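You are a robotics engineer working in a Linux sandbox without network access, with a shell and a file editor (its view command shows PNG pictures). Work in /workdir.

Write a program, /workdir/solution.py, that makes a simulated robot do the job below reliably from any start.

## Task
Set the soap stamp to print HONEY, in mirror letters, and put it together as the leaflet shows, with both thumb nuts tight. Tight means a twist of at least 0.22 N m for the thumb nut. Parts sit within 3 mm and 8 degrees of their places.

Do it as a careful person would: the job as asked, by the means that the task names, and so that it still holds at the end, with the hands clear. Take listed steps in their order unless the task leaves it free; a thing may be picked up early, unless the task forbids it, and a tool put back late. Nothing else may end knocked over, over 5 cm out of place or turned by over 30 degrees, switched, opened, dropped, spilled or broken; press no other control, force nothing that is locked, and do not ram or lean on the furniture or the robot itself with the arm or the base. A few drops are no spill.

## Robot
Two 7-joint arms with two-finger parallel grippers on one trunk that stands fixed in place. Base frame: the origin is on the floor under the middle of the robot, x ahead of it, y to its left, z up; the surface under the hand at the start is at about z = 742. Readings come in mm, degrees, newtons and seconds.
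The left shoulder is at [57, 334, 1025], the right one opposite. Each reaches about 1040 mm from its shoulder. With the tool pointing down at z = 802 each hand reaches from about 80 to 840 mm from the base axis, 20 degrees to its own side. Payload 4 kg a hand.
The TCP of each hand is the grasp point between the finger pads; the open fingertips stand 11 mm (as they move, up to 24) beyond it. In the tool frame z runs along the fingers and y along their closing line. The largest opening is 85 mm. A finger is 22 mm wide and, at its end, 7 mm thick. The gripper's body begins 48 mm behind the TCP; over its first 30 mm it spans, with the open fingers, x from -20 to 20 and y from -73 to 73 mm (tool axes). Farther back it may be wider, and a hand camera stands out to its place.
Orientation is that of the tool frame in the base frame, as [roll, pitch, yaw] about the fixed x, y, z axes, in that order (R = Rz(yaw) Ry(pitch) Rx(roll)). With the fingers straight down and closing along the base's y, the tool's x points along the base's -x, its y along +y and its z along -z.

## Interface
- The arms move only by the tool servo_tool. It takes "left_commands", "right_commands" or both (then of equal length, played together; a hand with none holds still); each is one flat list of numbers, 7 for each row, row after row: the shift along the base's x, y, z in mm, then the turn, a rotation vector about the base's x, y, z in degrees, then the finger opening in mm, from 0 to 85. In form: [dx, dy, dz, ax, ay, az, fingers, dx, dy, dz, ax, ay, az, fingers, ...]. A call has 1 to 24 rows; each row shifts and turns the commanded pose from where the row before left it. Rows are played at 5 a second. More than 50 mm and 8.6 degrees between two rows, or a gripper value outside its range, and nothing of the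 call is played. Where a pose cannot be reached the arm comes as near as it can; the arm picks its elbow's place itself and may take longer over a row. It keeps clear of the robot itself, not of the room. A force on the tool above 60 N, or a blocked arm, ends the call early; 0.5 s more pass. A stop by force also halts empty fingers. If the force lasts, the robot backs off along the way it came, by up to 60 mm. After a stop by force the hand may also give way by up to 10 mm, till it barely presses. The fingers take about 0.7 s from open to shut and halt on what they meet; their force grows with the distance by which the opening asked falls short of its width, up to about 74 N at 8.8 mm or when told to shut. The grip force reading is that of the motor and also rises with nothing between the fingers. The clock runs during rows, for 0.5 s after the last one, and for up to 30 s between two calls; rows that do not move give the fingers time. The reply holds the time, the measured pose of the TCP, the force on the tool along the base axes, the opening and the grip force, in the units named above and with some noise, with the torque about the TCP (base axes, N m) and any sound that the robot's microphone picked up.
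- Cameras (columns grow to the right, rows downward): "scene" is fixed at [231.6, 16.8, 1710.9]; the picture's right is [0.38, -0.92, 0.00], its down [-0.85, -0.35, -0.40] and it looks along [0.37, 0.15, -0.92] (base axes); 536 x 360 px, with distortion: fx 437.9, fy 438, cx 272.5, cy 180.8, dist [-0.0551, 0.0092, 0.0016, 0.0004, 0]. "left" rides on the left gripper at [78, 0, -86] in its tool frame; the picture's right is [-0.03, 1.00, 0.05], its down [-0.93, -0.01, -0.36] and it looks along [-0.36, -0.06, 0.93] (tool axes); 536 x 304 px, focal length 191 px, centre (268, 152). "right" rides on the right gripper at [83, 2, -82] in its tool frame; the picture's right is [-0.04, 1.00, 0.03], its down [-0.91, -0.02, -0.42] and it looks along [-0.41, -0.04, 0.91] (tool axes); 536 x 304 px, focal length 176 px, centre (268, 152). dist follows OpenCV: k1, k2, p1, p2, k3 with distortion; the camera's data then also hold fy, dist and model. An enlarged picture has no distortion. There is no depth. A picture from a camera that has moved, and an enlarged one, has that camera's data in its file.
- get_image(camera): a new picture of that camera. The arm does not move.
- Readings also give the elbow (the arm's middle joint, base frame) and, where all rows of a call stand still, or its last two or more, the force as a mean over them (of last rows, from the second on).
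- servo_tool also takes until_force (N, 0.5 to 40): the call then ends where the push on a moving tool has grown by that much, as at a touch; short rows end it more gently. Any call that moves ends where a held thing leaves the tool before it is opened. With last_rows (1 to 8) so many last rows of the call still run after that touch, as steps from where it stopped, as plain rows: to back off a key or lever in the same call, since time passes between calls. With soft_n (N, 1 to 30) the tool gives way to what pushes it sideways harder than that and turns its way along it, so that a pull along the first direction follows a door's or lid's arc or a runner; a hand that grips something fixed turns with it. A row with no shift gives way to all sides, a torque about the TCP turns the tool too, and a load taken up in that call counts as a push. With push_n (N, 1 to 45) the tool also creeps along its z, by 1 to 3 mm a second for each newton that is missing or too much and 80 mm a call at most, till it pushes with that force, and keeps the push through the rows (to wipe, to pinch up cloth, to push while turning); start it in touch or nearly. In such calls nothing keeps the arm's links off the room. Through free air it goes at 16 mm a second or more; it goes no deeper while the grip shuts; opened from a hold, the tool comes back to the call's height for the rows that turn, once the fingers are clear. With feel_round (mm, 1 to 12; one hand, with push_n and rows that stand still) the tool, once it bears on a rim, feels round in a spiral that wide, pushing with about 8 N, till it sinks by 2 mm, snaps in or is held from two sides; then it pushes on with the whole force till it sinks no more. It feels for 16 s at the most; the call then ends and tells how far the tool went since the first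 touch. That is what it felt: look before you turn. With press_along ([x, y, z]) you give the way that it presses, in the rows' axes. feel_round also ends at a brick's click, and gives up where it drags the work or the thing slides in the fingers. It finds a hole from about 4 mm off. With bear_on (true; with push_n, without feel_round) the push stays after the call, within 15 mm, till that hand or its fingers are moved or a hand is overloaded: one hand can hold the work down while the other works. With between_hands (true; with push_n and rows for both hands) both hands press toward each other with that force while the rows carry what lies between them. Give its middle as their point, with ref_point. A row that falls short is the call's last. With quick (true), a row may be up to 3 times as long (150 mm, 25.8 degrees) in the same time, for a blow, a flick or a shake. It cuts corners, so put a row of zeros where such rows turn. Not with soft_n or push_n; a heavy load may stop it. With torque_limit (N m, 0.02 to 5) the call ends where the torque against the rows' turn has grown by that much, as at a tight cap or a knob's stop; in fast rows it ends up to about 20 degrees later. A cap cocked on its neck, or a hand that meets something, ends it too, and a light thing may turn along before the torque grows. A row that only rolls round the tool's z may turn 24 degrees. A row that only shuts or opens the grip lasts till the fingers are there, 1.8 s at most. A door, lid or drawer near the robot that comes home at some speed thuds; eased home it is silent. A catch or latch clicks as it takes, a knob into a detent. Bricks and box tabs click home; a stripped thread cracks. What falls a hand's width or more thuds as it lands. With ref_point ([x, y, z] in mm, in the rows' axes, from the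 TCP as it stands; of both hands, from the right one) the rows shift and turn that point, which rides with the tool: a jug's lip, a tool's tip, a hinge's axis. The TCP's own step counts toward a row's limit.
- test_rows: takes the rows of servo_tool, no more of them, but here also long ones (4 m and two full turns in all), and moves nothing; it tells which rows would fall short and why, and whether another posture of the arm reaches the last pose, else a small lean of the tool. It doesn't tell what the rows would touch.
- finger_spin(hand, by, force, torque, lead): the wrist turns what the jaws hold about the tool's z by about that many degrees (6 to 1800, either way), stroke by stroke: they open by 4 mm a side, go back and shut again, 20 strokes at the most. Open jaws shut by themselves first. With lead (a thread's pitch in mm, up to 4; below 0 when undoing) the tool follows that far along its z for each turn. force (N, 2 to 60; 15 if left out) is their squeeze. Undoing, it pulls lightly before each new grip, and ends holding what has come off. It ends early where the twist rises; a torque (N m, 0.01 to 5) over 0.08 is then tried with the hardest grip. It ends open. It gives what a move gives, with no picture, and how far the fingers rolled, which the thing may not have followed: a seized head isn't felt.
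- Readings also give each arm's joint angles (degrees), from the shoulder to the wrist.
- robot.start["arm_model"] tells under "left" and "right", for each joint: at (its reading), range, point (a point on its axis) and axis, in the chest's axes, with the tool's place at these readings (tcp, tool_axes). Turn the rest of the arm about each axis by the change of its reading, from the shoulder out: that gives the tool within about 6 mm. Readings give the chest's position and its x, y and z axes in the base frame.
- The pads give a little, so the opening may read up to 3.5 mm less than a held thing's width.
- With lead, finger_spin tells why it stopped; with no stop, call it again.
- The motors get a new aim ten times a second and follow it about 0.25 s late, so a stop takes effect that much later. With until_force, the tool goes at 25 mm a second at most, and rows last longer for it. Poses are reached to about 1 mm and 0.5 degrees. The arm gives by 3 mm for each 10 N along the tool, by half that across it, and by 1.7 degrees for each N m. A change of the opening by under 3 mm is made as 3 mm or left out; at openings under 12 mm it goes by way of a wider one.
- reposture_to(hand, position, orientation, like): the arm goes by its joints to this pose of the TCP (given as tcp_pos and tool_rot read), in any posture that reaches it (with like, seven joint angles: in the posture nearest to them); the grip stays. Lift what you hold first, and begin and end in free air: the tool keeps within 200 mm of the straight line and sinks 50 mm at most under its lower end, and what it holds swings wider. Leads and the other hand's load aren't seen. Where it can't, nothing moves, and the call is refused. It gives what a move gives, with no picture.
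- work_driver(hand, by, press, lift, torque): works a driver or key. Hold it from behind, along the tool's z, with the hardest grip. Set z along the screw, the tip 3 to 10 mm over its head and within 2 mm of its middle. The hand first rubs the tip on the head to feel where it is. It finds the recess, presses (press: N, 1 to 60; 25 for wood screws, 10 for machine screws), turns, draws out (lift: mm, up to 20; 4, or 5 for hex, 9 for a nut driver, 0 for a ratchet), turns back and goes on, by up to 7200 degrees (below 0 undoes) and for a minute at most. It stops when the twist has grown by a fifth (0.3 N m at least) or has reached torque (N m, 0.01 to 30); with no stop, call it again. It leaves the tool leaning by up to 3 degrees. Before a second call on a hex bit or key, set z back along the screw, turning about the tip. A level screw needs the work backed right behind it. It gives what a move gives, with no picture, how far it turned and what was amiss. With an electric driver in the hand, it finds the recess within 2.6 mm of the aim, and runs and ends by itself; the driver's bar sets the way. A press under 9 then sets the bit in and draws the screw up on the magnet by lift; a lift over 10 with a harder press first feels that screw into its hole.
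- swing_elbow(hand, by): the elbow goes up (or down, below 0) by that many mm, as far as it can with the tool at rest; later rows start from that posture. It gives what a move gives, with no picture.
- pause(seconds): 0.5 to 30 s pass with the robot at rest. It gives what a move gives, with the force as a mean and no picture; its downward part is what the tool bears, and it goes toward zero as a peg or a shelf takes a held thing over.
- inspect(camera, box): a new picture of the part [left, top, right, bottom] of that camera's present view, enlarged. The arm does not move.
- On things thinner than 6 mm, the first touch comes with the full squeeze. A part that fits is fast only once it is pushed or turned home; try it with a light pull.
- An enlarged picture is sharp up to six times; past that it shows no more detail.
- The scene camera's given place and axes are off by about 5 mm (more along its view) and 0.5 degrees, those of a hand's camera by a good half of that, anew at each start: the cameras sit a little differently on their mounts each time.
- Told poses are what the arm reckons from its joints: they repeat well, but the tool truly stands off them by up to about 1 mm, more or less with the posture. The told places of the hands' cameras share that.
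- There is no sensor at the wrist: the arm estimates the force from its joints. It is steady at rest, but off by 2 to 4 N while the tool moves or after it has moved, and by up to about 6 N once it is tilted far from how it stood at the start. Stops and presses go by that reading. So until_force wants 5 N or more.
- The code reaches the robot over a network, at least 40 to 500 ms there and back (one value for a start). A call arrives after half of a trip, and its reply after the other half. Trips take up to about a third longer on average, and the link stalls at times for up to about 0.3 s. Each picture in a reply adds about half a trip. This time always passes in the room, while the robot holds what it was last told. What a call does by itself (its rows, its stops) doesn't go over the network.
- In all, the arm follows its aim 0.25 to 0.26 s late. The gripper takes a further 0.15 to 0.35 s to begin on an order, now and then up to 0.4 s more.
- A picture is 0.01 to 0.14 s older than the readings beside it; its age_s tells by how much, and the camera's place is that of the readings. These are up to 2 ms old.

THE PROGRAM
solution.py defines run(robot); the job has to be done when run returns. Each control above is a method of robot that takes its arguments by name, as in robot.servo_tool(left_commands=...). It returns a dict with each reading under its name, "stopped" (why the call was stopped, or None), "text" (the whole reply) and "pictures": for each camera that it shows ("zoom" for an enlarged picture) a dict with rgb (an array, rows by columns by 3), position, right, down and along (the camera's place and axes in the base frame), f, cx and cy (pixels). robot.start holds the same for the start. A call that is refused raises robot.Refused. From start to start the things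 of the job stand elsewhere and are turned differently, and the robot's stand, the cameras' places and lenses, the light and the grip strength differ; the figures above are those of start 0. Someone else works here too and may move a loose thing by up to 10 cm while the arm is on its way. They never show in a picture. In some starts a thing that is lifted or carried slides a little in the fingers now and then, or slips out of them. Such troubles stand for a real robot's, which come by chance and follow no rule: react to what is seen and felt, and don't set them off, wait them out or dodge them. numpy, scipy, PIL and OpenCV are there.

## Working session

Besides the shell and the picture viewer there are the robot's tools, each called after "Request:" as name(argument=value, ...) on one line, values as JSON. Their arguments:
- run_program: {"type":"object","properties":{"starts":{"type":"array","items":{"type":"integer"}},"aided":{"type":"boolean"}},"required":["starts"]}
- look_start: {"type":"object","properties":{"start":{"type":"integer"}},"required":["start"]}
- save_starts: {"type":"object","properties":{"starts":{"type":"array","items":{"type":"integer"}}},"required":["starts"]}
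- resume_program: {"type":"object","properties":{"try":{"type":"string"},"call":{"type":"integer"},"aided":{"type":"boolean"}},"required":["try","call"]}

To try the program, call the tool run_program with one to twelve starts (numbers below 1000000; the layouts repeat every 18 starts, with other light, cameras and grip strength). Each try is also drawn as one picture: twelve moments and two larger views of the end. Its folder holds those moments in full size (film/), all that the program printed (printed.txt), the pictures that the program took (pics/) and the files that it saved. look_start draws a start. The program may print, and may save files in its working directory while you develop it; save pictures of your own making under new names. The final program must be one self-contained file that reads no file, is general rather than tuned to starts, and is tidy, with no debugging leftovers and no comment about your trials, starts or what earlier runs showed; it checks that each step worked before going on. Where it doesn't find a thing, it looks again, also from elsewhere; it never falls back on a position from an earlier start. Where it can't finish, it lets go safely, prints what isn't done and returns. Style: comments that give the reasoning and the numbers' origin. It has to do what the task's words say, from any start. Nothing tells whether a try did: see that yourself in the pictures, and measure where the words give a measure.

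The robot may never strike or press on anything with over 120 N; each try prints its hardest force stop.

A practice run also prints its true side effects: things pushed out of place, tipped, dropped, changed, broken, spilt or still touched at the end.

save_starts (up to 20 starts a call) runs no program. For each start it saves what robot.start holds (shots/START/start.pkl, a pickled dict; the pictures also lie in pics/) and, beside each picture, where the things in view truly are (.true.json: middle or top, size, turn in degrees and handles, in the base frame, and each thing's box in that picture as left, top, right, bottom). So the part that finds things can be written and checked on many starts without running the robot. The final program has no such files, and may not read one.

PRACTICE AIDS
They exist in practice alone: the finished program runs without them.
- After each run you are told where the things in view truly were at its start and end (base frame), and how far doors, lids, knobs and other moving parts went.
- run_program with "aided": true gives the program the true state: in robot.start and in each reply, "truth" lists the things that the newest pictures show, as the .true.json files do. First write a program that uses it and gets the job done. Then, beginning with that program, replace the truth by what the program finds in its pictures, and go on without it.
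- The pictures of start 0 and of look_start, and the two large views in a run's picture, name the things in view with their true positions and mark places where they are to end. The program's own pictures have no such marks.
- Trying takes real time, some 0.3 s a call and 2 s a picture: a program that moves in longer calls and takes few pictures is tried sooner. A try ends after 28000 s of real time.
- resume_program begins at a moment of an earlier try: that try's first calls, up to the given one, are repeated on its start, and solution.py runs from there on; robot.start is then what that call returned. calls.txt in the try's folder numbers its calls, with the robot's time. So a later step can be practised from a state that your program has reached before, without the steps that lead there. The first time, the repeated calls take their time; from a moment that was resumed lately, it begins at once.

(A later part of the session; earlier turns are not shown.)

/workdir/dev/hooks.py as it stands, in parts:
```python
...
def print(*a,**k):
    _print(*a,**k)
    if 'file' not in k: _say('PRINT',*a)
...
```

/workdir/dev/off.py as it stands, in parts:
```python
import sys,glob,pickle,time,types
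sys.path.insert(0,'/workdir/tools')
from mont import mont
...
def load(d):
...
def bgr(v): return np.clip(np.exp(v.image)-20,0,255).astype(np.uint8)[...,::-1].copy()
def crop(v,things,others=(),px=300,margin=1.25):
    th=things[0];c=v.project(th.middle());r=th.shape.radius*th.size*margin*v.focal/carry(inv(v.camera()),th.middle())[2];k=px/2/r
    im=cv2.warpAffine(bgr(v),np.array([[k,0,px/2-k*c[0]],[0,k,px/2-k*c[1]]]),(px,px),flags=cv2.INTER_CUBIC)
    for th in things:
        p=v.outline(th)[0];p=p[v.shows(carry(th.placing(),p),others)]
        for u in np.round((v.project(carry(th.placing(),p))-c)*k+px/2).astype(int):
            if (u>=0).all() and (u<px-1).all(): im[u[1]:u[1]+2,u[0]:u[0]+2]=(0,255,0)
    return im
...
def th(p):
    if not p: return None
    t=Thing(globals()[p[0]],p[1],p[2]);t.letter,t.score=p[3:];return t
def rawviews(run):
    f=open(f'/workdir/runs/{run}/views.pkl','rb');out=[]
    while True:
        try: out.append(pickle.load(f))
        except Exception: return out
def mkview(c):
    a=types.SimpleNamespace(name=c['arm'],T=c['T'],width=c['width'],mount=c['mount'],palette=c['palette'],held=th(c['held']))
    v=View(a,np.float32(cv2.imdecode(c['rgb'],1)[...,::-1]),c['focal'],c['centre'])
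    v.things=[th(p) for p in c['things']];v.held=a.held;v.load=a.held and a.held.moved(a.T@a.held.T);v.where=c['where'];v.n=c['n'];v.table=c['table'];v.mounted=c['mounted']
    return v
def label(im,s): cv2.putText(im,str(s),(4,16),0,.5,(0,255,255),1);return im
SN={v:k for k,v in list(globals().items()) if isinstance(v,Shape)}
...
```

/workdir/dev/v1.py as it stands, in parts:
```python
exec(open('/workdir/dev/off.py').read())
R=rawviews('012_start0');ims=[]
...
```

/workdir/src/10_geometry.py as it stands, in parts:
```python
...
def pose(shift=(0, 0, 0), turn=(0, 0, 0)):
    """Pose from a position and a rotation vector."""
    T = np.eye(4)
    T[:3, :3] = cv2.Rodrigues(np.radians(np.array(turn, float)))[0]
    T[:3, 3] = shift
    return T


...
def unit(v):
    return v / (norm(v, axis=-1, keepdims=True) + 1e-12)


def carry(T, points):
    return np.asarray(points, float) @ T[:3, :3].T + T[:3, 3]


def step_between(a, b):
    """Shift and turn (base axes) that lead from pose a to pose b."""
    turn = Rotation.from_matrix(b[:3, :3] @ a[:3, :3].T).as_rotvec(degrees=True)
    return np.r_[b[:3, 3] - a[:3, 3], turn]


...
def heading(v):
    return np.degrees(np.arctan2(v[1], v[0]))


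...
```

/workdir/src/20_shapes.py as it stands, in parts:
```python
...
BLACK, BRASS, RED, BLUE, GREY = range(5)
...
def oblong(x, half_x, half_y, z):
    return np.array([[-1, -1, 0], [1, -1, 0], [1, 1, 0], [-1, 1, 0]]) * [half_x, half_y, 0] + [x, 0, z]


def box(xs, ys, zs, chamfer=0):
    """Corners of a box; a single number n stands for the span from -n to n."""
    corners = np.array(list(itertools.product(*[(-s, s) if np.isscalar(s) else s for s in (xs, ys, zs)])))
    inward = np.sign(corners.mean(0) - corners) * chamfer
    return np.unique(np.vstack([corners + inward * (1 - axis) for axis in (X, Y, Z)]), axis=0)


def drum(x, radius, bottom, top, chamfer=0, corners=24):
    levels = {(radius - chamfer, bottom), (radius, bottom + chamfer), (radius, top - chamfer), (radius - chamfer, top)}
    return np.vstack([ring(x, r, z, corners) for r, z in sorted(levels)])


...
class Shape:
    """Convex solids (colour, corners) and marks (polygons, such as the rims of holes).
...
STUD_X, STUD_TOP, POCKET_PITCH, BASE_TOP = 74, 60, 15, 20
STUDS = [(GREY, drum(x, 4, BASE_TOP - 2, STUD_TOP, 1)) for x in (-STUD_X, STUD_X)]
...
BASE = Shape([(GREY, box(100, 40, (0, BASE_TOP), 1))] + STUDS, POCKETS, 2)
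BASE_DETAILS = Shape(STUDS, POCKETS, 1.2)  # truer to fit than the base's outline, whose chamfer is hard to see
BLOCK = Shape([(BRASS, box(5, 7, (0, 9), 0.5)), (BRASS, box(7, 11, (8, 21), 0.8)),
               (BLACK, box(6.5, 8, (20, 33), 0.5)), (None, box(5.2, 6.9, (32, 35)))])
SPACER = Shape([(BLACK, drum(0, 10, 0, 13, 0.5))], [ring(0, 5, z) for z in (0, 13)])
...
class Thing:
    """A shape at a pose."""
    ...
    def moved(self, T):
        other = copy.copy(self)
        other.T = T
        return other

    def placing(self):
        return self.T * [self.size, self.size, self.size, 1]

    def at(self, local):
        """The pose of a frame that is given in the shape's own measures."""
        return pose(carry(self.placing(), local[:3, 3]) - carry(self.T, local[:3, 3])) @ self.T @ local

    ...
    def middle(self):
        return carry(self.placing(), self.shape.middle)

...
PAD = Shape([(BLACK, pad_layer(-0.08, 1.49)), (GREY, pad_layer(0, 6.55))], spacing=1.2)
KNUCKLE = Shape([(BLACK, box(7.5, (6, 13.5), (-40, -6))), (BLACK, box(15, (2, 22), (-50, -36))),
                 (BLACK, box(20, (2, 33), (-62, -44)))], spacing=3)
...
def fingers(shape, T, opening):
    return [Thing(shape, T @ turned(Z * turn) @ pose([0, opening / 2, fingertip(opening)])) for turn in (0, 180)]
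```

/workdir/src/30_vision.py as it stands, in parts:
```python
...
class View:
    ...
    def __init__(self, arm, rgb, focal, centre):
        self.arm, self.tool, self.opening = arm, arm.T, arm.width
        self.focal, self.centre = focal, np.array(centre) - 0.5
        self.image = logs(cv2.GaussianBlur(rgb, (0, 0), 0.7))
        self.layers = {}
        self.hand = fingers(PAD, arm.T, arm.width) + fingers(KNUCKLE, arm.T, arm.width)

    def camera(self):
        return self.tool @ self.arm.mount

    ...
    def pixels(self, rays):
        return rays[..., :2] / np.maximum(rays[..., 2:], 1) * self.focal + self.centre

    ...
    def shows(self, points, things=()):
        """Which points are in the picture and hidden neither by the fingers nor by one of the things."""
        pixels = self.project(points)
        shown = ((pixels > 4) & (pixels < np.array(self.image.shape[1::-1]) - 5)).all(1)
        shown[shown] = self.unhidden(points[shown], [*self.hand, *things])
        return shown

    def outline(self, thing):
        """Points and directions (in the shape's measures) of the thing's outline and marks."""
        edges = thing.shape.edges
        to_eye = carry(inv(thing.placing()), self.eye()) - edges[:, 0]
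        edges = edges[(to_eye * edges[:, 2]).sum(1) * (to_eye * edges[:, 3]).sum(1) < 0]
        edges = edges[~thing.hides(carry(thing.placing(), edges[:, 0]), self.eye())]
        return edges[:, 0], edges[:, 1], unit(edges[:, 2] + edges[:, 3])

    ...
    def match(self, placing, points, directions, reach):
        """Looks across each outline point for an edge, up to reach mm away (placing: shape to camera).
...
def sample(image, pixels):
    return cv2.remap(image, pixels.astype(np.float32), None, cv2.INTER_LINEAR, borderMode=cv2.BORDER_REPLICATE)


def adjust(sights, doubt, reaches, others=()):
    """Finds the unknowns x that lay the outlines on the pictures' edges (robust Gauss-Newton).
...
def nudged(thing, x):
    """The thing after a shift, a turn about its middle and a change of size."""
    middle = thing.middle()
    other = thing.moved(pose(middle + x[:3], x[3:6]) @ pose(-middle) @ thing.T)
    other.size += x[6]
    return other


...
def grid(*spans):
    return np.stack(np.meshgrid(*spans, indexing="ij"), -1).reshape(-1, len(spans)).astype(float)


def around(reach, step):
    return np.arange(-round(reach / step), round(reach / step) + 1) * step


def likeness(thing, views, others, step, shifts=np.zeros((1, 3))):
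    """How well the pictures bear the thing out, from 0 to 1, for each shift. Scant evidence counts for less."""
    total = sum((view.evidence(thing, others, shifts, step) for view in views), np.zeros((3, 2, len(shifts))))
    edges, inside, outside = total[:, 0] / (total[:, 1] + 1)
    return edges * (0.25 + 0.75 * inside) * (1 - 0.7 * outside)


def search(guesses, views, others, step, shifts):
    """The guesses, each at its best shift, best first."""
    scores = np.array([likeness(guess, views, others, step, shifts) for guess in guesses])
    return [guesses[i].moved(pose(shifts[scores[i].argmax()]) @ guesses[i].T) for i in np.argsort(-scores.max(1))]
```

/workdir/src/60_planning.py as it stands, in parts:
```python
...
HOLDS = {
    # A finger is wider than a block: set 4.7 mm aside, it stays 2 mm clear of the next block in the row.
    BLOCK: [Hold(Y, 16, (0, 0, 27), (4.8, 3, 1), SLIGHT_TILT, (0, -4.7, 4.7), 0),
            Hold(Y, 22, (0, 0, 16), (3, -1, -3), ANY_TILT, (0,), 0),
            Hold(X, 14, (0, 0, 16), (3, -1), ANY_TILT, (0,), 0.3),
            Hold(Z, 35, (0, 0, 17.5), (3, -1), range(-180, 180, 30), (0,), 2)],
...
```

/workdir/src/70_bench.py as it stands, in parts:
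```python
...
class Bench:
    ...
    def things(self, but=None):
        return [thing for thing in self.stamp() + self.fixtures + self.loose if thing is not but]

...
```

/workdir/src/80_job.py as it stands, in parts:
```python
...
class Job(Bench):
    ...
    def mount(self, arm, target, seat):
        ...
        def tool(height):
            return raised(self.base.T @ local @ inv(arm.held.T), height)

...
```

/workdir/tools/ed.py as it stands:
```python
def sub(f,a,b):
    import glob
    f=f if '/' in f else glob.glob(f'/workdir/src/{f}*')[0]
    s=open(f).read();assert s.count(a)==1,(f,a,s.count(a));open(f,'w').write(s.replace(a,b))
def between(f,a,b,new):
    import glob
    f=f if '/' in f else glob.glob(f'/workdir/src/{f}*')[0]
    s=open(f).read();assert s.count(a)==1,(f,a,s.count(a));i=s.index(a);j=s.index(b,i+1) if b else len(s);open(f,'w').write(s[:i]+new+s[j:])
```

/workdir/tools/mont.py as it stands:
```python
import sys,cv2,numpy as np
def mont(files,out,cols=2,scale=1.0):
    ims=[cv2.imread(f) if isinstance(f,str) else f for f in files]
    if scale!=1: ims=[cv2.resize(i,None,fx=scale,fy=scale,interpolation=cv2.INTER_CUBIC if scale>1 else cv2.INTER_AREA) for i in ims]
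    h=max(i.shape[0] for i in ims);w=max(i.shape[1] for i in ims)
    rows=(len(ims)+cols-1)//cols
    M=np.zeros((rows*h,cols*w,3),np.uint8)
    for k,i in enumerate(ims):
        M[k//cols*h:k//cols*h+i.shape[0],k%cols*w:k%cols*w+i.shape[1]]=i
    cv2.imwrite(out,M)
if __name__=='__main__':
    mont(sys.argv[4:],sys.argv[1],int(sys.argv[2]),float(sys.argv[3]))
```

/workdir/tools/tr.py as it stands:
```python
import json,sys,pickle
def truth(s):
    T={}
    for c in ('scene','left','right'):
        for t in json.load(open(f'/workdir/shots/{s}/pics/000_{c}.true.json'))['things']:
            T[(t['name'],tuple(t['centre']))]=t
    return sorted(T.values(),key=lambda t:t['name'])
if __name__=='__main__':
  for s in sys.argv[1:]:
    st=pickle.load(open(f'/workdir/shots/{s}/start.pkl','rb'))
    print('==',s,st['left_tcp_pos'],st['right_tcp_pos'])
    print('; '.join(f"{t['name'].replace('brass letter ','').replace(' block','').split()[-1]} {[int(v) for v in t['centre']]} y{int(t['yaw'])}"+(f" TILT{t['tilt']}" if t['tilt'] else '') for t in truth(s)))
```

```bash
cd /workdir && python - <<'E'
import sys;sys.path.insert(0,'/workdir/tools')
from ed import *
sub('20',"(None, box(5.2, 6.9, (32, 35)))])","(None, box(5.2, 6.9, (32, 35)))],\n              [oblong(0, 6.5, 8, 21), oblong(0, 6.2, 7.7, 33)])")
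sub('30',"""        self.hand = fingers(PAD, arm.T, arm.width) + fingers(KNUCKLE, arm.T, arm.width)
""","""        self.hand = fingers(PAD, arm.T, arm.width) + fingers(KNUCKLE, arm.T, arm.width)
        self.load = [arm.held.moved(arm.T @ arm.held.T)] if arm.held else []
""")
sub('/workdir/dev/off.py',"v.load=a.held and a.held.moved(a.T@a.held.T);","")
E
cat > dev/v2.py <<'E'
exec(open('/workdir/dev/off.py').read())
def squared(held):
    across=max((h.across*s for h in HOLDS[held.shape] for s in(1,-1)),key=lambda a:unit(held.T[:3,:3]@a)[1])
    a=unit(held.T[:3,:3]@across)
    return nudged(held,np.r_[0,-held.middle()[1],0,np.degrees(np.cross(a,Y)),0])
def refit(held,v,dz=0.1,rs=(1,.7,.5,.4)):
    x=adjust(lambda x:[(v,v.camera(),held.moved(v.tool@nudged(held,x).T))],np.array([1,.2,dz,0,1,0,0]),rs,v.things)
    return nudged(held,x)
def srch(held,v):
    gs=[held.moved(v.tool@nudged(held,np.r_[0,0,0,0,a,0,0]).T) for a in around(15,3)]
    sh=grid(around(6,.5),[0],around(6,.5))@v.tool[:3,:3].T
    b=search(gs,[v],v.things,.7,sh)[0];return b.moved(inv(v.tool)@b.T)
d=lambda a,b:np.r_[(b.middle()-a.middle())[[0,2]],step_between(a.T,b.T)[4]].round(1)
for run in sys.argv[1:]:
  h0=None
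  for i,c in enumerate(rawviews(run)):
    if not c['held']: continue
    v=mkview(c)
    if v.where[-1]=='pick': h0=squared(v.held);print(SN[h0.shape],h0.middle().round(1))
    L=lambda h:likeness(h.moved(v.tool@h.T),[v],v.things,.7)[0]
    s=srch(h0,v)
    print('  ',i,'%.2f'%L(h0),d(h0,refit(h0,v,.01)),d(h0,refit(h0,v,1)),'srch',d(h0,s),'%.2f'%L(s),d(h0,refit(s,v,1)))
E
python dev/v2.py 012_start0; python dev/v2.py 012_start16 | tail -38
```

```text
BLOCK [-0.6 -0.  28.8]
   20 0.45 [ 0.2 -0.   0.3] [ 0.3 -0.2  0.4] srch [ 1.5 -2.5 -0. ] 0.57 [ 1.4 -2.1  0.1]
   21 0.46 [-0.  -0.   0.1] [ 0.  -0.2  0.1] srch [ 0.5 -1.   0. ] 0.55 [ 0.3 -0.7 -0.2]
   22 0.44 [ 0.2 -0.   0.8] [ 0.2 -0.   0.8] srch [ 0.5 -1.  -0. ] 0.53 [ 0.6 -0.7  0.7]
   23 0.47 [ 0.3 -0.   1. ] [ 0.3 -0.   1. ] srch [ 2. -3. -0.] 0.57 [ 1.8 -2.6  0.2]
BLOCK [ 5.3 -0.  28.5]
   27 0.33 [-0.2 -0.  -0.4] [ 0.  -0.6 -0.3] srch [ 1.5 -2.5 -3. ] 0.48 [ 1.2 -1.8 -2.7]
   28 0.39 [-0.3 -0.  -0.1] [-0.2 -0.3 -0.1] srch [ 1.5 -3.  -3. ] 0.46 [ 1.2 -2.4 -2.4]
   29 0.48 [ 0. -0.  1.] [ 0. -0.  1.] srch [ 0.5 -1.5 -3. ] 0.49 [ 0.3 -1.  -3.5]
   30 0.12 [ 0.8  0.  -0.3] [ 0.4  0.8 -0. ] srch [ -5.    2.5 -12. ] 0.43 [ -5.2   2.7 -12.2]
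BLOCK [ 4.5 -0.  28.9]
   34 0.43 [ 0.3 -0.   1.2] [ 0.8 -0.8  1. ] srch [ 1.5 -2.  -3. ] 0.53 [ 1.5 -1.8 -2.4]
   35 0.45 [ 0.1 -0.  -0.6] [ 0.3 -0.5 -0. ] srch [-0.5  1.   0. ] 0.48 [-0.3  0.6 -1.2]
   36 0.41 [ 0.4 -0.   1.5] [ 0.6 -0.3  1.4] srch [ 0. -0. -3.] 0.51 [ 0.5 -0.3 -2.6]
   37 0.10 [-0.7 -0.   0.4] [-0.5 -0.3  0.4] srch [ 3.5  2.5 12. ] 0.33 [ 3.6  2.4 11.8]
BLOCK [-5.   0.  28.6]
   41 0.34 [ 0.3  0.  -0.9] [-0.3  0.9 -0.7] srch [-2.5  3.5  3. ] 0.54 [-2.2  3.4  3.7]
   42 0.27 [-0.2  0.  -1.2] [-0.5  0.4 -1.3] srch [ 1.5 -2.5 -3. ] 0.48 [ 1.5 -2.4 -2.7]
   43 0.25 [-0.2  0.  -1.9] [-0.5  0.5 -1.8] srch [ 1. -2. -3.] 0.60 [ 1.  -1.9 -2.9]
   44 0.22 [-0.2  0.  -1. ] [-0.5  0.6 -1.2] srch [-2.5  3.5  3. ] 0.55 [-2.5  3.3  3. ]
SPACER [ 0.5  0.  20.7]
   55 0.30 [-0.5  0.   0.7] [-0.6  0.2  0.7] srch [-0.5 -0.   3. ] 0.48 [-0.7  0.2  2.8]
   56 0.38 [-0.6 -0.   0.3] [-0.8  0.4  0.5] srch [-0.5 -0.   3. ] 0.64 [-0.9  0.6  2.8]
   57 0.35 [-0.7 -0.   0.1] [-0.9  0.4  0.5] srch [-0.5  0.   3. ] 0.59 [-1.   0.6  2.8]
   58 0.34 [-0.5  0.   0.2] [-0.8  0.4  0.3] srch [ 0.5 -1.5 -3. ] 0.42 [-0.  -0.7 -2.8]
SPACER [ 0.4  0.  21. ]
   62 0.42 [-0.2  0.   0.2] [-0.2  0.1  0.2] srch [ 1. -2.  9.] 0.49 [ 1.  -1.7  9.1]
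   63 0.56 [-0.3  0.   0.4] [-0.5  0.4  0.3] srch [ 0.5 -1.   3. ] 0.67 [-0.2 -0.1  2.8]
   64 0.51 [-0.2  0.   0.4] [-0.5  0.3  0.3] srch [ 1.  -1.5  3. ] 0.65 [ 0.1 -0.5  2.9]
   65 0.47 [-0.2  0.  -0.2] [-0.3  0.3 -0.2] srch [-1.5  2.   0. ] 0.39 [-1.7  1.7 -0. ]
CLAMP [24.8 -0.  12.8]
   69 0.34 [-0.1 -0.  -0.3] [ 0.2 -1.1  0.2] srch [ 0.5 -1.  -0. ] 0.38 [ 0.9 -1.3  0.1]
   70 0.36 [-0.   0.  -0.4] [ 0.2 -0.8  0.1] srch [ 0.5 -1.   0. ] 0.43 [ 0.8 -1.1 -0.1]
   71 0.39 [-0.   0.  -0.4] [ 0.1 -0.4 -0.2] srch [ 0.5 -0.5 -0. ] 0.40 [ 0.2 -0.8  0. ]
   72 0.25 [ 0.5  0.  -0.7] [ 0.5  0.1 -0.7] srch [ 1.  -1.5 -0. ] 0.28 [ 0.8 -0.9 -0.1]
GUIDE [ 0.8 -0.  20.3]
   76 0.66 [-0.2  0.   1.2] [-0.3  0.1  1.1] srch [ 0.  -0.5  3. ] 0.73 [-0.1 -0.2  1.8]
   77 0.58 [-0.3  0.   1.3] [-0.5  0.5  0.7] srch [-0.  -0.5  3. ] 0.69 [-0.2 -0.1  2. ]
   78 0.61 [-0.2  0.   1.1] [-0.5  0.5  0.4] srch [-0.5  0.5  0. ] 0.69 [-0.5  0.5  0.4]
   79 0.49 [-0.2  0.   1.1] [-0.4  0.2  0.8] srch [-0.  -0.5  3. ] 0.53 [-0.1 -0.2  1.8]
GUIDE [-1.1  0.  21.4]
   83 0.67 [-0.3 -0.   0.1] [-0.3 -0.1  0.1] srch [ 0.  -0.5  0. ] 0.76 [-0.2 -0.1  0.2]
   84 0.57 [-0.3  0.   0.3] [-0.5  0.2  0.2] srch [-0.5  0.5 -0. ] 0.73 [-0.5  0.3  0.2]
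   85 0.57 [-0.3  0.   0.3] [-0.4  0.1  0.3] srch [-0.5  0.5 -0. ] 0.72 [-0.4  0.2  0.2]
   86 0.32 [-0.6 -0.  -0.1] [-0.5 -0.2  0.1] srch [-0.5 -0.   0. ] 0.59 [-0.5 -0.2  0. ]
NUT [-0.4 -0.  23.4]
   90 0.63 [-0.2  0.   0.6] [-0.8  0.8  0.3] srch [-0.5  0.5  3. ] 0.74 [-0.6  0.6  2. ]
   91 0.58 [-0.4  0.   0.5] [-0.9  0.8  0.3] srch [-1.  1.  0.] 0.72 [-1.2  1.2  0.1]
   92 0.60 [-0.4  0.   0.4] [-0.8  0.6  0.1] srch [-1.  1. -0.] 0.71 [-1.1  1.  -0.1]
   93 0.52 [-0.6  0.   0.4] [-0.7  0.2  0.3] srch [-0.5 -0.   3. ] 0.77 [-0.4 -0.2  1.9]
NUT [-0.4  0.  23.5]
   101 0.55 [-0.3  0.   0.6] [-0.8  0.7  0.9] srch [-0.5  0.5  3. ] 0.65 [-0.8  0.9  2.9]
   102 0.60 [-0.4  0.   0.5] [-0.7  0.4  0.6] srch [-1.  1.  0.] 0.69 [-0.8  0.6  0.6]
NUT [ 0.4 -0.  23.6]
   107 0.47 [-0.4  0.   0.5] [-1.5  1.3  0. ] srch [-1.5  1.5  0. ] 0.69 [-1.8  1.7 -0.2]
   108 0.41 [-0.8  0.   0.8] [-1.5  1.1  0.4] srch [-1.5  1.   0. ] 0.75 [-1.8  1.6  0.1]
   109 0.36 [-0.7  0.   0.5] [-1.4  1.   0.3] srch [-2.  2. -0.] 0.62 [-2.1  2.  -0.2]
   110 0.24 [-1.2  0.   0.8] [-1.9  1.3  1.7] srch [-1.5  1.   3. ] 0.64 [-1.9  1.5  3.1]
```

```bash
cd /workdir && python - <<'E'
import sys;sys.path.insert(0,'/workdir/tools')
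from ed import *
between('20',"    def hides(self","\n\ndef pad_layer",'''    def struck(self, points, eye):
        """Where the eye's line to each point first meets the thing: from 0 (at the point, or nowhere) to 1."""
        back = inv(self.placing())
        points, eye = carry(back, points), carry(back, eye)
        first = np.zeros(len(points))
        for p in self.shape.planes:
            closing = p[:, :3] @ (eye - points).T + 1e-9
            crossing = -(p[:, :3] @ points.T + p[:, 3:] + 0.05) / closing
            enters = np.where(closing < 0, crossing, 0).max(0, initial=0)
            leaves = np.where(closing > 0, crossing, 1).min(0, initial=1)
            first = np.maximum(first, leaves * (enters < leaves))
        return first

    def hides(self, points, eye):
        return self.struck(points, eye) > 0
''')
E
cat > dev/v3.py <<'E'
exec(open('/workdir/dev/v2.py').read().split('d=lambda')[0])
def sharpness(view,blur):
    slope=norm(np.dstack([cv2.Sobel(view.image,-1,*o) for o in((1,0),(0,1))]),axis=2)
    return cv2.GaussianBlur(np.sqrt(slope),(0,0),blur)
def track(first,view):
    held=first.load[0].moved(inv(first.tool)@first.load[0].T);mount=view.arm.mount;eye=mount[:3,3]
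    stride=max(2,held.shape.radius//8)
    h,w=first.image.shape[:2]
    rays=np.c_[(grid(range(0,w,int(stride)),range(0,h,int(stride)))-first.centre)/first.focal];rays=np.c_[rays,np.ones(len(rays))]
    far=carry(mount,300*rays);t=held.struck(far,eye)
    pts=(far+t[:,None]*(eye-far))[t>0];pts=pts[first.shows(carry(first.tool,pts),first.things)&view.shows(carry(view.tool,pts),view.things)]
    sight=unit((held.middle()-eye)*[1,0,1]);ways=np.array([[*np.cross(sight,Y)*.5,0,0,0,0],[*sight*3,0,0,0,0],[0,0,0,0,5,0,0]])
    back=inv(mount)
    for k,tries in enumerate([grid(around(24,1),around(3,1),around(6,1))]+[grid(*[around(2,1)]*3)/n for n in(2,4,4,8,16)]):
        p=pts[::5] if k==0 else pts;blur=2 if k==0 else 1
        opts=[nudged(held,x) for x in tries@ways]
        Ms=np.array([back@o.T@inv(first.load[0].T)@first.tool for o in opts],np.float32)
        now=sample(sharpness(view,blur),view.pixels(np.float32(p)@Ms[:,:3,:3].swapaxes(1,2)+Ms[:,None,:3,3]))
        was=sample(sharpness(first,blur),first.pixels(carry(back,p))[None])
        sc=1-distance.cdist(now,was,'correlation')[:,0];held=opts[np.nanargmax(sc)];held.score=np.nanmax(sc)
    return held,len(pts)
d=lambda a,b:np.r_[(b.middle()-a.middle())[[0,2]],step_between(a.T,b.T)[4]].round(1)
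for run in sys.argv[1:]:
  for i,c in enumerate(rawviews(run)):
    if not c['held']: continue
    v=mkview(c)
    if v.where[-1]=='pick': h0=refit(squared(v.held),v,.01);v.load=[h0.moved(v.tool@h0.T)];v0=v;print('\n',SN[h0.shape],end='');continue
    t0=time.time();h,n=track(v0,v);print('  ',i,d(h0,h),'%.2f'%h.score,end='')
print(n,time.time()-t0)
E
python dev/v3.py 012_start0 012_start2 012_start16
```

```text
 BLOCK   21 [-0.1 -0.  -0.3] 0.93   22 [ 0.1 -0.2 -0.3] 0.94   23 [ 0.1 -0.2 -0.3] 0.94
 BLOCK   28 [-0.1 -0.1 -0.6] 0.91   29 [-0.1  0.2 -0. ] 0.88   30 [ 0.2 -0.1  0.3] 0.87
 BLOCK   35 [-0.4  0.6 -0. ] 0.90   36 [-0.3  0.5 -0. ] 0.92   37 [-2.8  1.8 -4.7] 0.80
 BLOCK   42 [-0.1  0.2  0. ] 0.94   43 [-0.1  0.1  0. ] 0.93   44 [ 0.  -0.2  0. ] 0.94
 BLOCK   21 [-0.1 -0.  -0.3] 0.89   22 [ 0. -0.  0.] 0.86   23 [ 0. -0.  0.] 0.90
 BLOCK   28 [-0.3  0.2 -0.9] 0.91   29 [-0.2  0.1 -0.9] 0.94   30 [ 0.1 -0.2 -0.3] 0.92
 BLOCK   35 [ 0.   1.4 -0.6] 0.96   36 [-0.1  1.6 -0.6] 0.95   37 [-0.2  1.7 -0.6] 0.95
 BLOCK   42 [-0.3  1.1 -1.3] 0.90   43 [-0.1  1.1 -0.6] 0.79   44 [ -7.5   6.3 -12.5] 0.65
 BLOCK   49 [-0.1  0.2  0. ] 0.96   50 [-0.4  0.6  0.3] 0.96   51 [-0.4  0.4 -0.3] 0.94
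 BLOCK   21 [-0.6  0.5 -0.9] 0.88   22 [-0.5  0.6 -0.3] 0.86   23 [-0.1 -0.1 -0.3] 0.87
 BLOCK   28 [-0.5  0.6 -0.3] 0.87   29 [-0.5  0.6 -0.3] 0.84   30 [-0.5  0.1 -1.3] 0.86
 BLOCK   35 [-0.5  0.3 -0.9] 0.89   36 [-0.4  0.4 -0.6] 0.84   37 [-3.5  2.4 -5.3] 0.78
 BLOCK   42 [-0.1 -0.  -0.3] 0.97   43 [-0.2  0.3  0. ] 0.94   44 [-0.3  0.2 -0.3] 0.93
 BLOCK   49 [-0.3  0.3 -0.3] 0.92   50 [-0.2  0.3 -0. ] 0.90   51 [-2.5  2.  -3.4] 0.80
 SPACER   56 [-1.   1.1 -1.3] 0.67   57 [-1.2  1.2 -1.6] 0.64   58 [-0.1  0.6  1.2] 0.72
 SPACER   63 [-1.4  1.5 -1.3] 0.76   64 [-1.2  1.4 -0.9] 0.76   65 [-0.1  0.4  0.3] 0.75
 CLAMP   70 [-0. -0. -0.] 0.55   71 [ 0.1  0.  -0. ] 0.56   72 [ 0.  0. -0.] 0.63
 GUIDE   77 [-0.4  0.4 -0.3] 0.80   78 [-0.1  0.2 -0.3] 0.79   79 [ 0.1 -0.2  0.3] 0.80
 GUIDE   84 [-0.6  0.7 -0. ] 0.80   85 [-0.3  0.4 -0. ] 0.83   86 [-0.4 -0.1 -0.3] 0.78
 NUT   91 [-0.2  0.1 -0.9] 0.83   92 [-0.2  0.1 -0.6] 0.84   93 [-0.4  0.2  0.6] 0.85
 NUT   102 [ 0.  -0.2 -0.6] 0.81
 NUT   108 [-0.4  0.2 -0.9] 0.91   109 [-0.2  0.1 -0.9] 0.91   110 [-0.5  0.1  2.2] 0.924468 0.43019628524780273
```

```bash
cd /workdir && cat > dev/v4.py <<'E'
exec(open('/workdir/dev/off.py').read())
OUT=Shape([(GREY, box(100, 40, (0, BASE_TOP), 1))],spacing=2)
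ST=Shape(STUDS,spacing=1)
ims=[]
for run in sys.argv[1:]:
  b0=None;R=rawviews(run)
  for i,c in enumerate(R):
    if not c['held'] or c['where'][-1]!='mount' or R[i-2]['where'][-1]!='pick' or R[i-1]['where'][-1]!='mount': continue
    vs=[mkview(R[i-1]),mkview(c)];v=vs[1]
    b0=b0 or v.things[0]
    for u in vs: u.hand+=u.load
    o=[]
    for sh,dz in (((BASE_DETAILS,),0),((BASE_DETAILS,),1),((OUT,),0),((OUT,),1),((OUT,BASE_DETAILS),1)):
        x=adjust(lambda x:[(u,u.camera(),Thing(s,nudged(b0,x).T,b0.size)) for u in vs for s in sh],np.array([2,2,dz,0,0,1,0]),(2,1.5,1,.7,.5,.4),v.things[1:])
        o.append('[%4.1f %4.1f %4.1f %4.1f]'%tuple(x[[0,1,2,5]]))
    print(i,c['arm'][0],SN[v.held.shape][:4],'cam%4.0f'%heading(v.tool[:,0]),*o)
    if i in(57,71,78,85,92,109): ims+= [label(cv2.resize(bgr(u),None,fx=.36,fy=.36,interpolation=cv2.INTER_AREA),i) for u in vs]
if ims: mont(ims,'/workdir/pics/a.png',4)
E
python dev/v4.py 012_start0 012_start2 012_start16
```

```text
22 l BLOC cam  89 [ 0.0 -0.1  0.0  0.0] [ 0.0  0.0  0.1  0.1] [ 0.5  0.1  0.0  0.1] [ 0.4  0.1 -1.0  0.1] [ 0.0  0.1  0.4  0.1]
29 l BLOC cam  90 [ 0.0 -0.1  0.0  0.0] [ 0.0 -0.2 -0.2  0.0] [ 0.4 -1.1  0.0 -0.1] [ 0.4 -1.1 -1.0  0.1] [ 0.1 -0.3 -0.2  0.0]
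36 l BLOC cam  91 [ 0.0 -0.1  0.0  0.1] [ 0.0 -0.1  0.0  0.1] [ 0.4 -0.8  0.0  0.1] [ 0.4 -0.7 -1.0  0.1] [ 0.3 -0.7 -1.0  0.0]
43 l BLOC cam -92 [ 0.3  0.7  0.0  0.1] [ 0.3  0.9 -0.6  0.1] [ 0.5  1.1  0.0  0.2] [ 0.8  2.2 -0.9  0.0] [ 0.3  0.5  0.4  0.1]
22 l BLOC cam  17 [-0.0  0.1  0.0 -0.0] [-0.0  0.1 -0.0 -0.0] [-0.2 -0.6  0.0  0.0] [-3.4 -0.9 -2.3  0.0] [-0.0  0.1  0.1 -0.0]
29 l BLOC cam  17 [-0.0  0.0  0.0 -0.1] [ 0.1  0.1  0.2 -0.1] [ 0.1 -0.4  0.0  0.2] [ 0.2  0.1 -1.9 -0.4] [ 0.1  0.1  0.3 -0.1]
36 l BLOC cam-162 [ 0.8  0.2  0.0 -0.1] [ 0.8  0.2  0.1 -0.1] [ 1.8 -0.0  0.0  0.0] [ 1.5  0.5 -2.5 -0.1] [ 1.6  0.5 -2.1 -0.2]
43 l BLOC cam  17 [ 0.2  0.2  0.0 -0.1] [-0.0  0.2 -0.6 -0.0] [ 0.3 -0.1  0.0  0.3] [ 0.8  0.3 -2.4 -0.1] [ 0.2  0.2  0.2 -0.0]
50 l BLOC cam-163 [ 0.9  0.2  0.0 -0.0] [ 1.1  0.3 -0.6 -0.0] [ 1.4  0.0  0.0  0.2] [ 3.2  0.5 -1.6 -0.6] [ 1.6  0.5 -2.3 -0.0]
22 l BLOC cam  23 [-0.0  0.1  0.0 -0.0] [-0.2  0.1 -0.4 -0.0] [-0.7  0.2  0.0 -0.2] [-0.8 -0.0 -2.0 -0.0] [-0.7 -0.1 -1.1 -0.0]
29 l BLOC cam  23 [-0.2  0.2  0.0  0.0] [-0.2  0.2 -0.0  0.0] [-0.2  0.2  0.0 -0.5] [ 0.0  0.4 -2.4  0.0] [-0.1  0.2  0.2 -0.0]
36 l BLOC cam  23 [-0.1  0.2  0.0 -0.0] [-0.3  0.1 -0.8  0.0] [-0.2  0.3  0.0 -0.4] [-2.7 -0.8 -2.0 -0.0] [-0.4  0.1 -1.9  0.0]
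43 l BLOC cam-158 [ 0.1  0.3  0.0 -0.0] [ 0.1  0.3 -0.2 -0.0] [ 1.1  0.1  0.0 -0.1] [ 1.0  0.2 -0.8 -0.0] [ 0.9  0.5 -2.0  0.0]
50 l BLOC cam  22 [-0.1  0.2  0.0 -0.1] [-0.3  0.2 -0.6 -0.1] [-0.1  0.3  0.0 -0.3] [ 0.5  0.6 -2.2 -0.0] [-0.2  0.3 -2.2 -0.1]
57 l SPAC cam  23 [ 0.7  0.4  0.0  0.0] [-0.1  0.1 -0.9 -0.0] [-0.5  0.6  0.0 -0.4] [-0.9 -0.2 -2.4 -0.0] [-0.9 -0.2 -2.3 -0.0]
64 r SPAC cam  23 [ 0.0  0.1  0.0 -0.1] [-0.0  0.1 -0.2 -0.0] [ 0.9  0.5  0.0  0.0] [-0.5 -0.2 -2.6 -0.1] [-0.5 -0.2 -2.6 -0.1]
71 r CLAM cam  22 [ 0.0  0.0  0.0  0.0] [ 0.0  0.0  0.0  0.0] [-0.1  0.4  0.0 -0.4] [-0.1  0.4 -0.0 -0.4] [-0.1  0.4 -0.0 -0.4]
78 r GUID cam  23 [ 1.5  0.5  0.0  0.1] [ 1.0  0.3 -0.8  0.1] [ 0.9 -0.1  0.0  0.4] [-2.8 -1.2 -2.9  0.1] [-2.6 -1.1 -3.0  0.1]
85 r GUID cam  22 [ 0.0  0.0  0.0  0.0] [ 0.0  0.0  0.0  0.0] [ 1.0  0.6  0.0 -0.0] [ 0.2 -0.1 -1.6 -0.0] [ 0.2 -0.1 -1.6 -0.0]
92 l NUT cam  37 [ 1.2  0.9  0.0  0.0] [ 0.4  0.4 -0.5 -0.0] [-0.2  0.1  0.0 -0.6] [-0.8 -0.5 -2.6 -0.1] [-0.8 -0.5 -2.5 -0.1]
109 l NUT cam  38 [ 0.5  0.6  0.0 -0.1] [ 0.4  0.6 -0.0 -0.1] [ 0.2  0.3  0.0 -0.1] [-0.7 -0.7 -2.2 -0.1] [-0.7 -0.7 -2.2 -0.1]
```

View /workdir/pics/a.png

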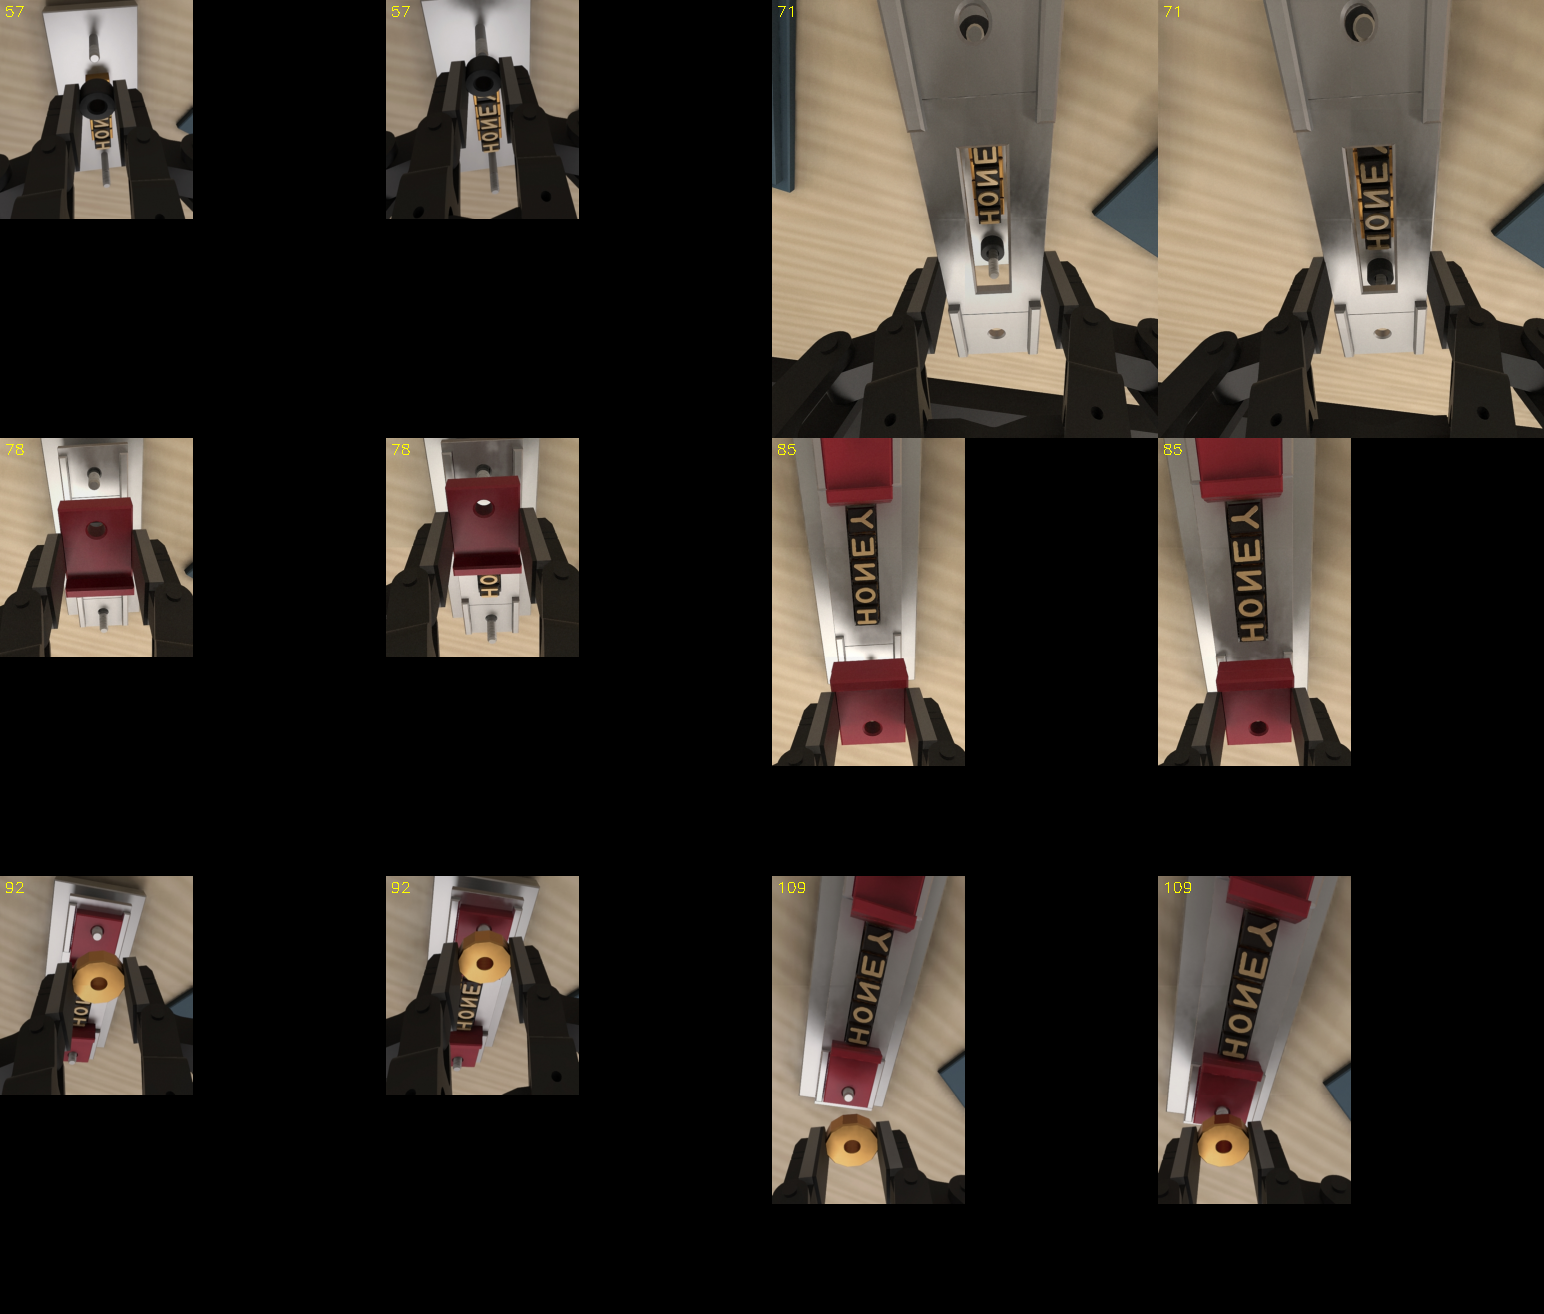

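```bash
cd /workdir && cat > dev/v5.py <<'E'
exec(open('/workdir/dev/off.py').read())
D=collections.defaultdict(list)
for s in range(58):
    T=truth(s);b=[t for t in T if 'base' in t['name']]
    if not b: continue
    for t in T:
        if not t['tilt']: D[t['name'].split()[-1] if 'board' not in t['name'] else t['name']].append(np.array(t['size'])/b[0]['size'][0]*200)
for k,v in D.items(): print(k,np.mean(v,0),np.std(v,0))
for run in sys.argv[1:]:
    R=rawviews(run);M={c['arm']:c['mount'] for c in R};b=th(R[18]['things'][0]);s=int(run.split('start')[1])
    print([t for t in truth(s) if 'base' in t['name']],b.T[:3,3],b.size*200)
    vs=[mkview(dict(c,mount=M[c['arm']])) for c in R[6:18] if c['arm']=='left' or len(R)>70]
    def res(shape):
        t=Thing(shape,b.T,b.size);out=[]
        for v in vs:
            p,d,o=v.outline(t);m=v.shows(carry(t.placing(),p),[b] if shape is BASE else [])
            if not m.any(): continue
            P=inv(v.camera())@t.placing();q,n,px=v.match(P,p[m],d[m],1.5)
            miss=(carry(P,q)*n).sum(1);nl=unit(n@P[:3,:3]);out.append(np.c_[q,nl,-miss/b.size])
        return np.vstack(out)
    def ls(A,y):
        x=np.zeros(A.shape[1])
        for _ in range(10):
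            w=1/(1+((y-A@x)/.25)**2);x=np.linalg.lstsq(A*w[:,None]**.5,y*w**.5,rcond=None)[0]
        return x.round(2),len(y),np.median(abs(y-A@x)).round(2)
    r=res(BASE)
    for nm,m,ax in (('long top',(abs(r[:,1])>38.5)&(r[:,2]>18),1),('long bot',(abs(r[:,1])>38.5)&(r[:,2]<2),1),('end top',(abs(r[:,0])>98.5)&(r[:,2]>18),0),('end bot',(abs(r[:,0])>98.5)&(r[:,2]<2),0)):
        q=r[m];print('  ',nm,'out,up',ls(np.c_[q[:,3+ax]*np.sign(q[:,ax]),q[:,5]],q[:,6]))
    q=r[r[:,2]>58.5];rad=unit(q[:,:2]-np.c_[np.sign(q[:,0])*74,0*q[:,0]]);print('   studtop r,up',ls(np.c_[(q[:,3:5]*rad).sum(1),q[:,5]],q[:,6]))
    q=r[(r[:,2]<58)&(r[:,2]>22)];rad=unit(q[:,:2]-np.c_[np.sign(q[:,0])*74,0*q[:,0]]);print('   stud r,apart',ls(np.c_[(q[:,3:5]*rad).sum(1),q[:,3]*np.sign(q[:,0])],q[:,6]))
R=rawviews('012_start16');ims=[]
TOP=Shape([(GREY,drum(0,4,48,60,1))],spacing=.7)
for i,x in((56,1),(57,1),(63,-1),(77,1),(91,1),(108,-1),(93,1),(97,1)):
    v=mkview(R[i]);b=th(R[22]['things'][0]);t=Thing(TOP,b.at(pose([-74*x,0,0])),b.size);ims.append(crop(v,[t],px=360,margin=1.6 if i not in(93,97) else 4))
mont(ims,'/workdir/pics/a.png',4)
E
python dev/v5.py 012_start0 012_start2 012_start16
```

```text
spacer [19.99 19.99 13.01] [0.29 0.29 0.3 ]
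block [14.   21.95 34.97] [0.28 0.3  0.34]
guide [47.99 35.98 19.99] [0.26 0.33 0.29]
base [200.    79.97  60.24] [0.   0.29 0.35]
nut [30.   30.   16.06] [0.32 0.32 0.26]
type board [179.94 170.11  16.04] [0.3  0.36 0.25]
clamp [190.12  50.01  10.99] [0.4  0.3  0.35]
fittings board [212.34 222.6   20.1 ] [11.01 11.68  1.44]
[{'name': 'stamp base', 'centre': [576.0, 135.0, 772.0], 'size': [203.0, 81.0, 61.0], 'yaw': -91.0, 'tilt': 0, 'foot_top_z': [742.0, 803.0], 'box': [349, 148, 440, 178]}] [576.08 133.87 742.85] 202.61876466589555
   long top out,up (array([ 0.25, -0.84]), 338, np.float64(0.05))
   long bot out,up (array([-0.3 , -0.24]), 344, np.float64(0.04))
   end top out,up (array([-0.61,  0.55]), 124, np.float64(0.11))
   end bot out,up (array([-0.25, -0.17]), 81, np.float64(0.06))
   studtop r,up (array([-0.16, -0.58]), 49, np.float64(0.07))
   stud r,apart (array([-0.14,  0.04]), 168, np.float64(0.1))
[{'name': 'stamp base', 'centre': [552.0, 1.0, 760.0], 'size': [188.0, 75.0, 57.0], 'yaw': 17.0, 'tilt': 0, 'foot_top_z': [732.0, 788.0], 'box': [431, 73, 507, 180]}] [551.62   0.21 732.57] 188.00664380938798
   long top out,up (array([-0.7 ,  0.54]), 200, np.float64(0.04))
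   long bot out,up (array([-0.44, -1.21]), 323, np.float64(0.25))
   end top out,up (array([-0.35,  0.93]), 127, np.float64(0.16))
   end bot out,up (array([0.51, 3.34]), 44, np.float64(0.02))
   studtop r,up (array([-0.04, -1.32]), 31, np.float64(0.1))
   stud r,apart (array([-0.11,  0.03]), 110, np.float64(0.1))
[{'name': 'stamp base', 'centre': [585.0, 59.0, 771.0], 'size': [190.0, 76.0, 57.0], 'yaw': -157.0, 'tilt': 0, 'foot_top_z': [742.0, 799.0], 'box': [383, 101, 431, 181]}] [585.52  58.67 743.3 ] 189.82537777117665
   long top out,up (array([-0.71,  0.58]), 550, np.float64(0.08))
   long bot out,up (array([-0.22,  1.07]), 643, np.float64(0.07))
   end top out,up (array([-0.69,  0.88]), 278, np.float64(0.19))
   end bot out,up (array([0.1 , 1.28]), 142, np.float64(0.09))
   studtop r,up (array([-0.04, -1.26]), 78, np.float64(0.14))
   stud r,apart (array([-0.17,  0.03]), 263, np.float64(0.12))
```

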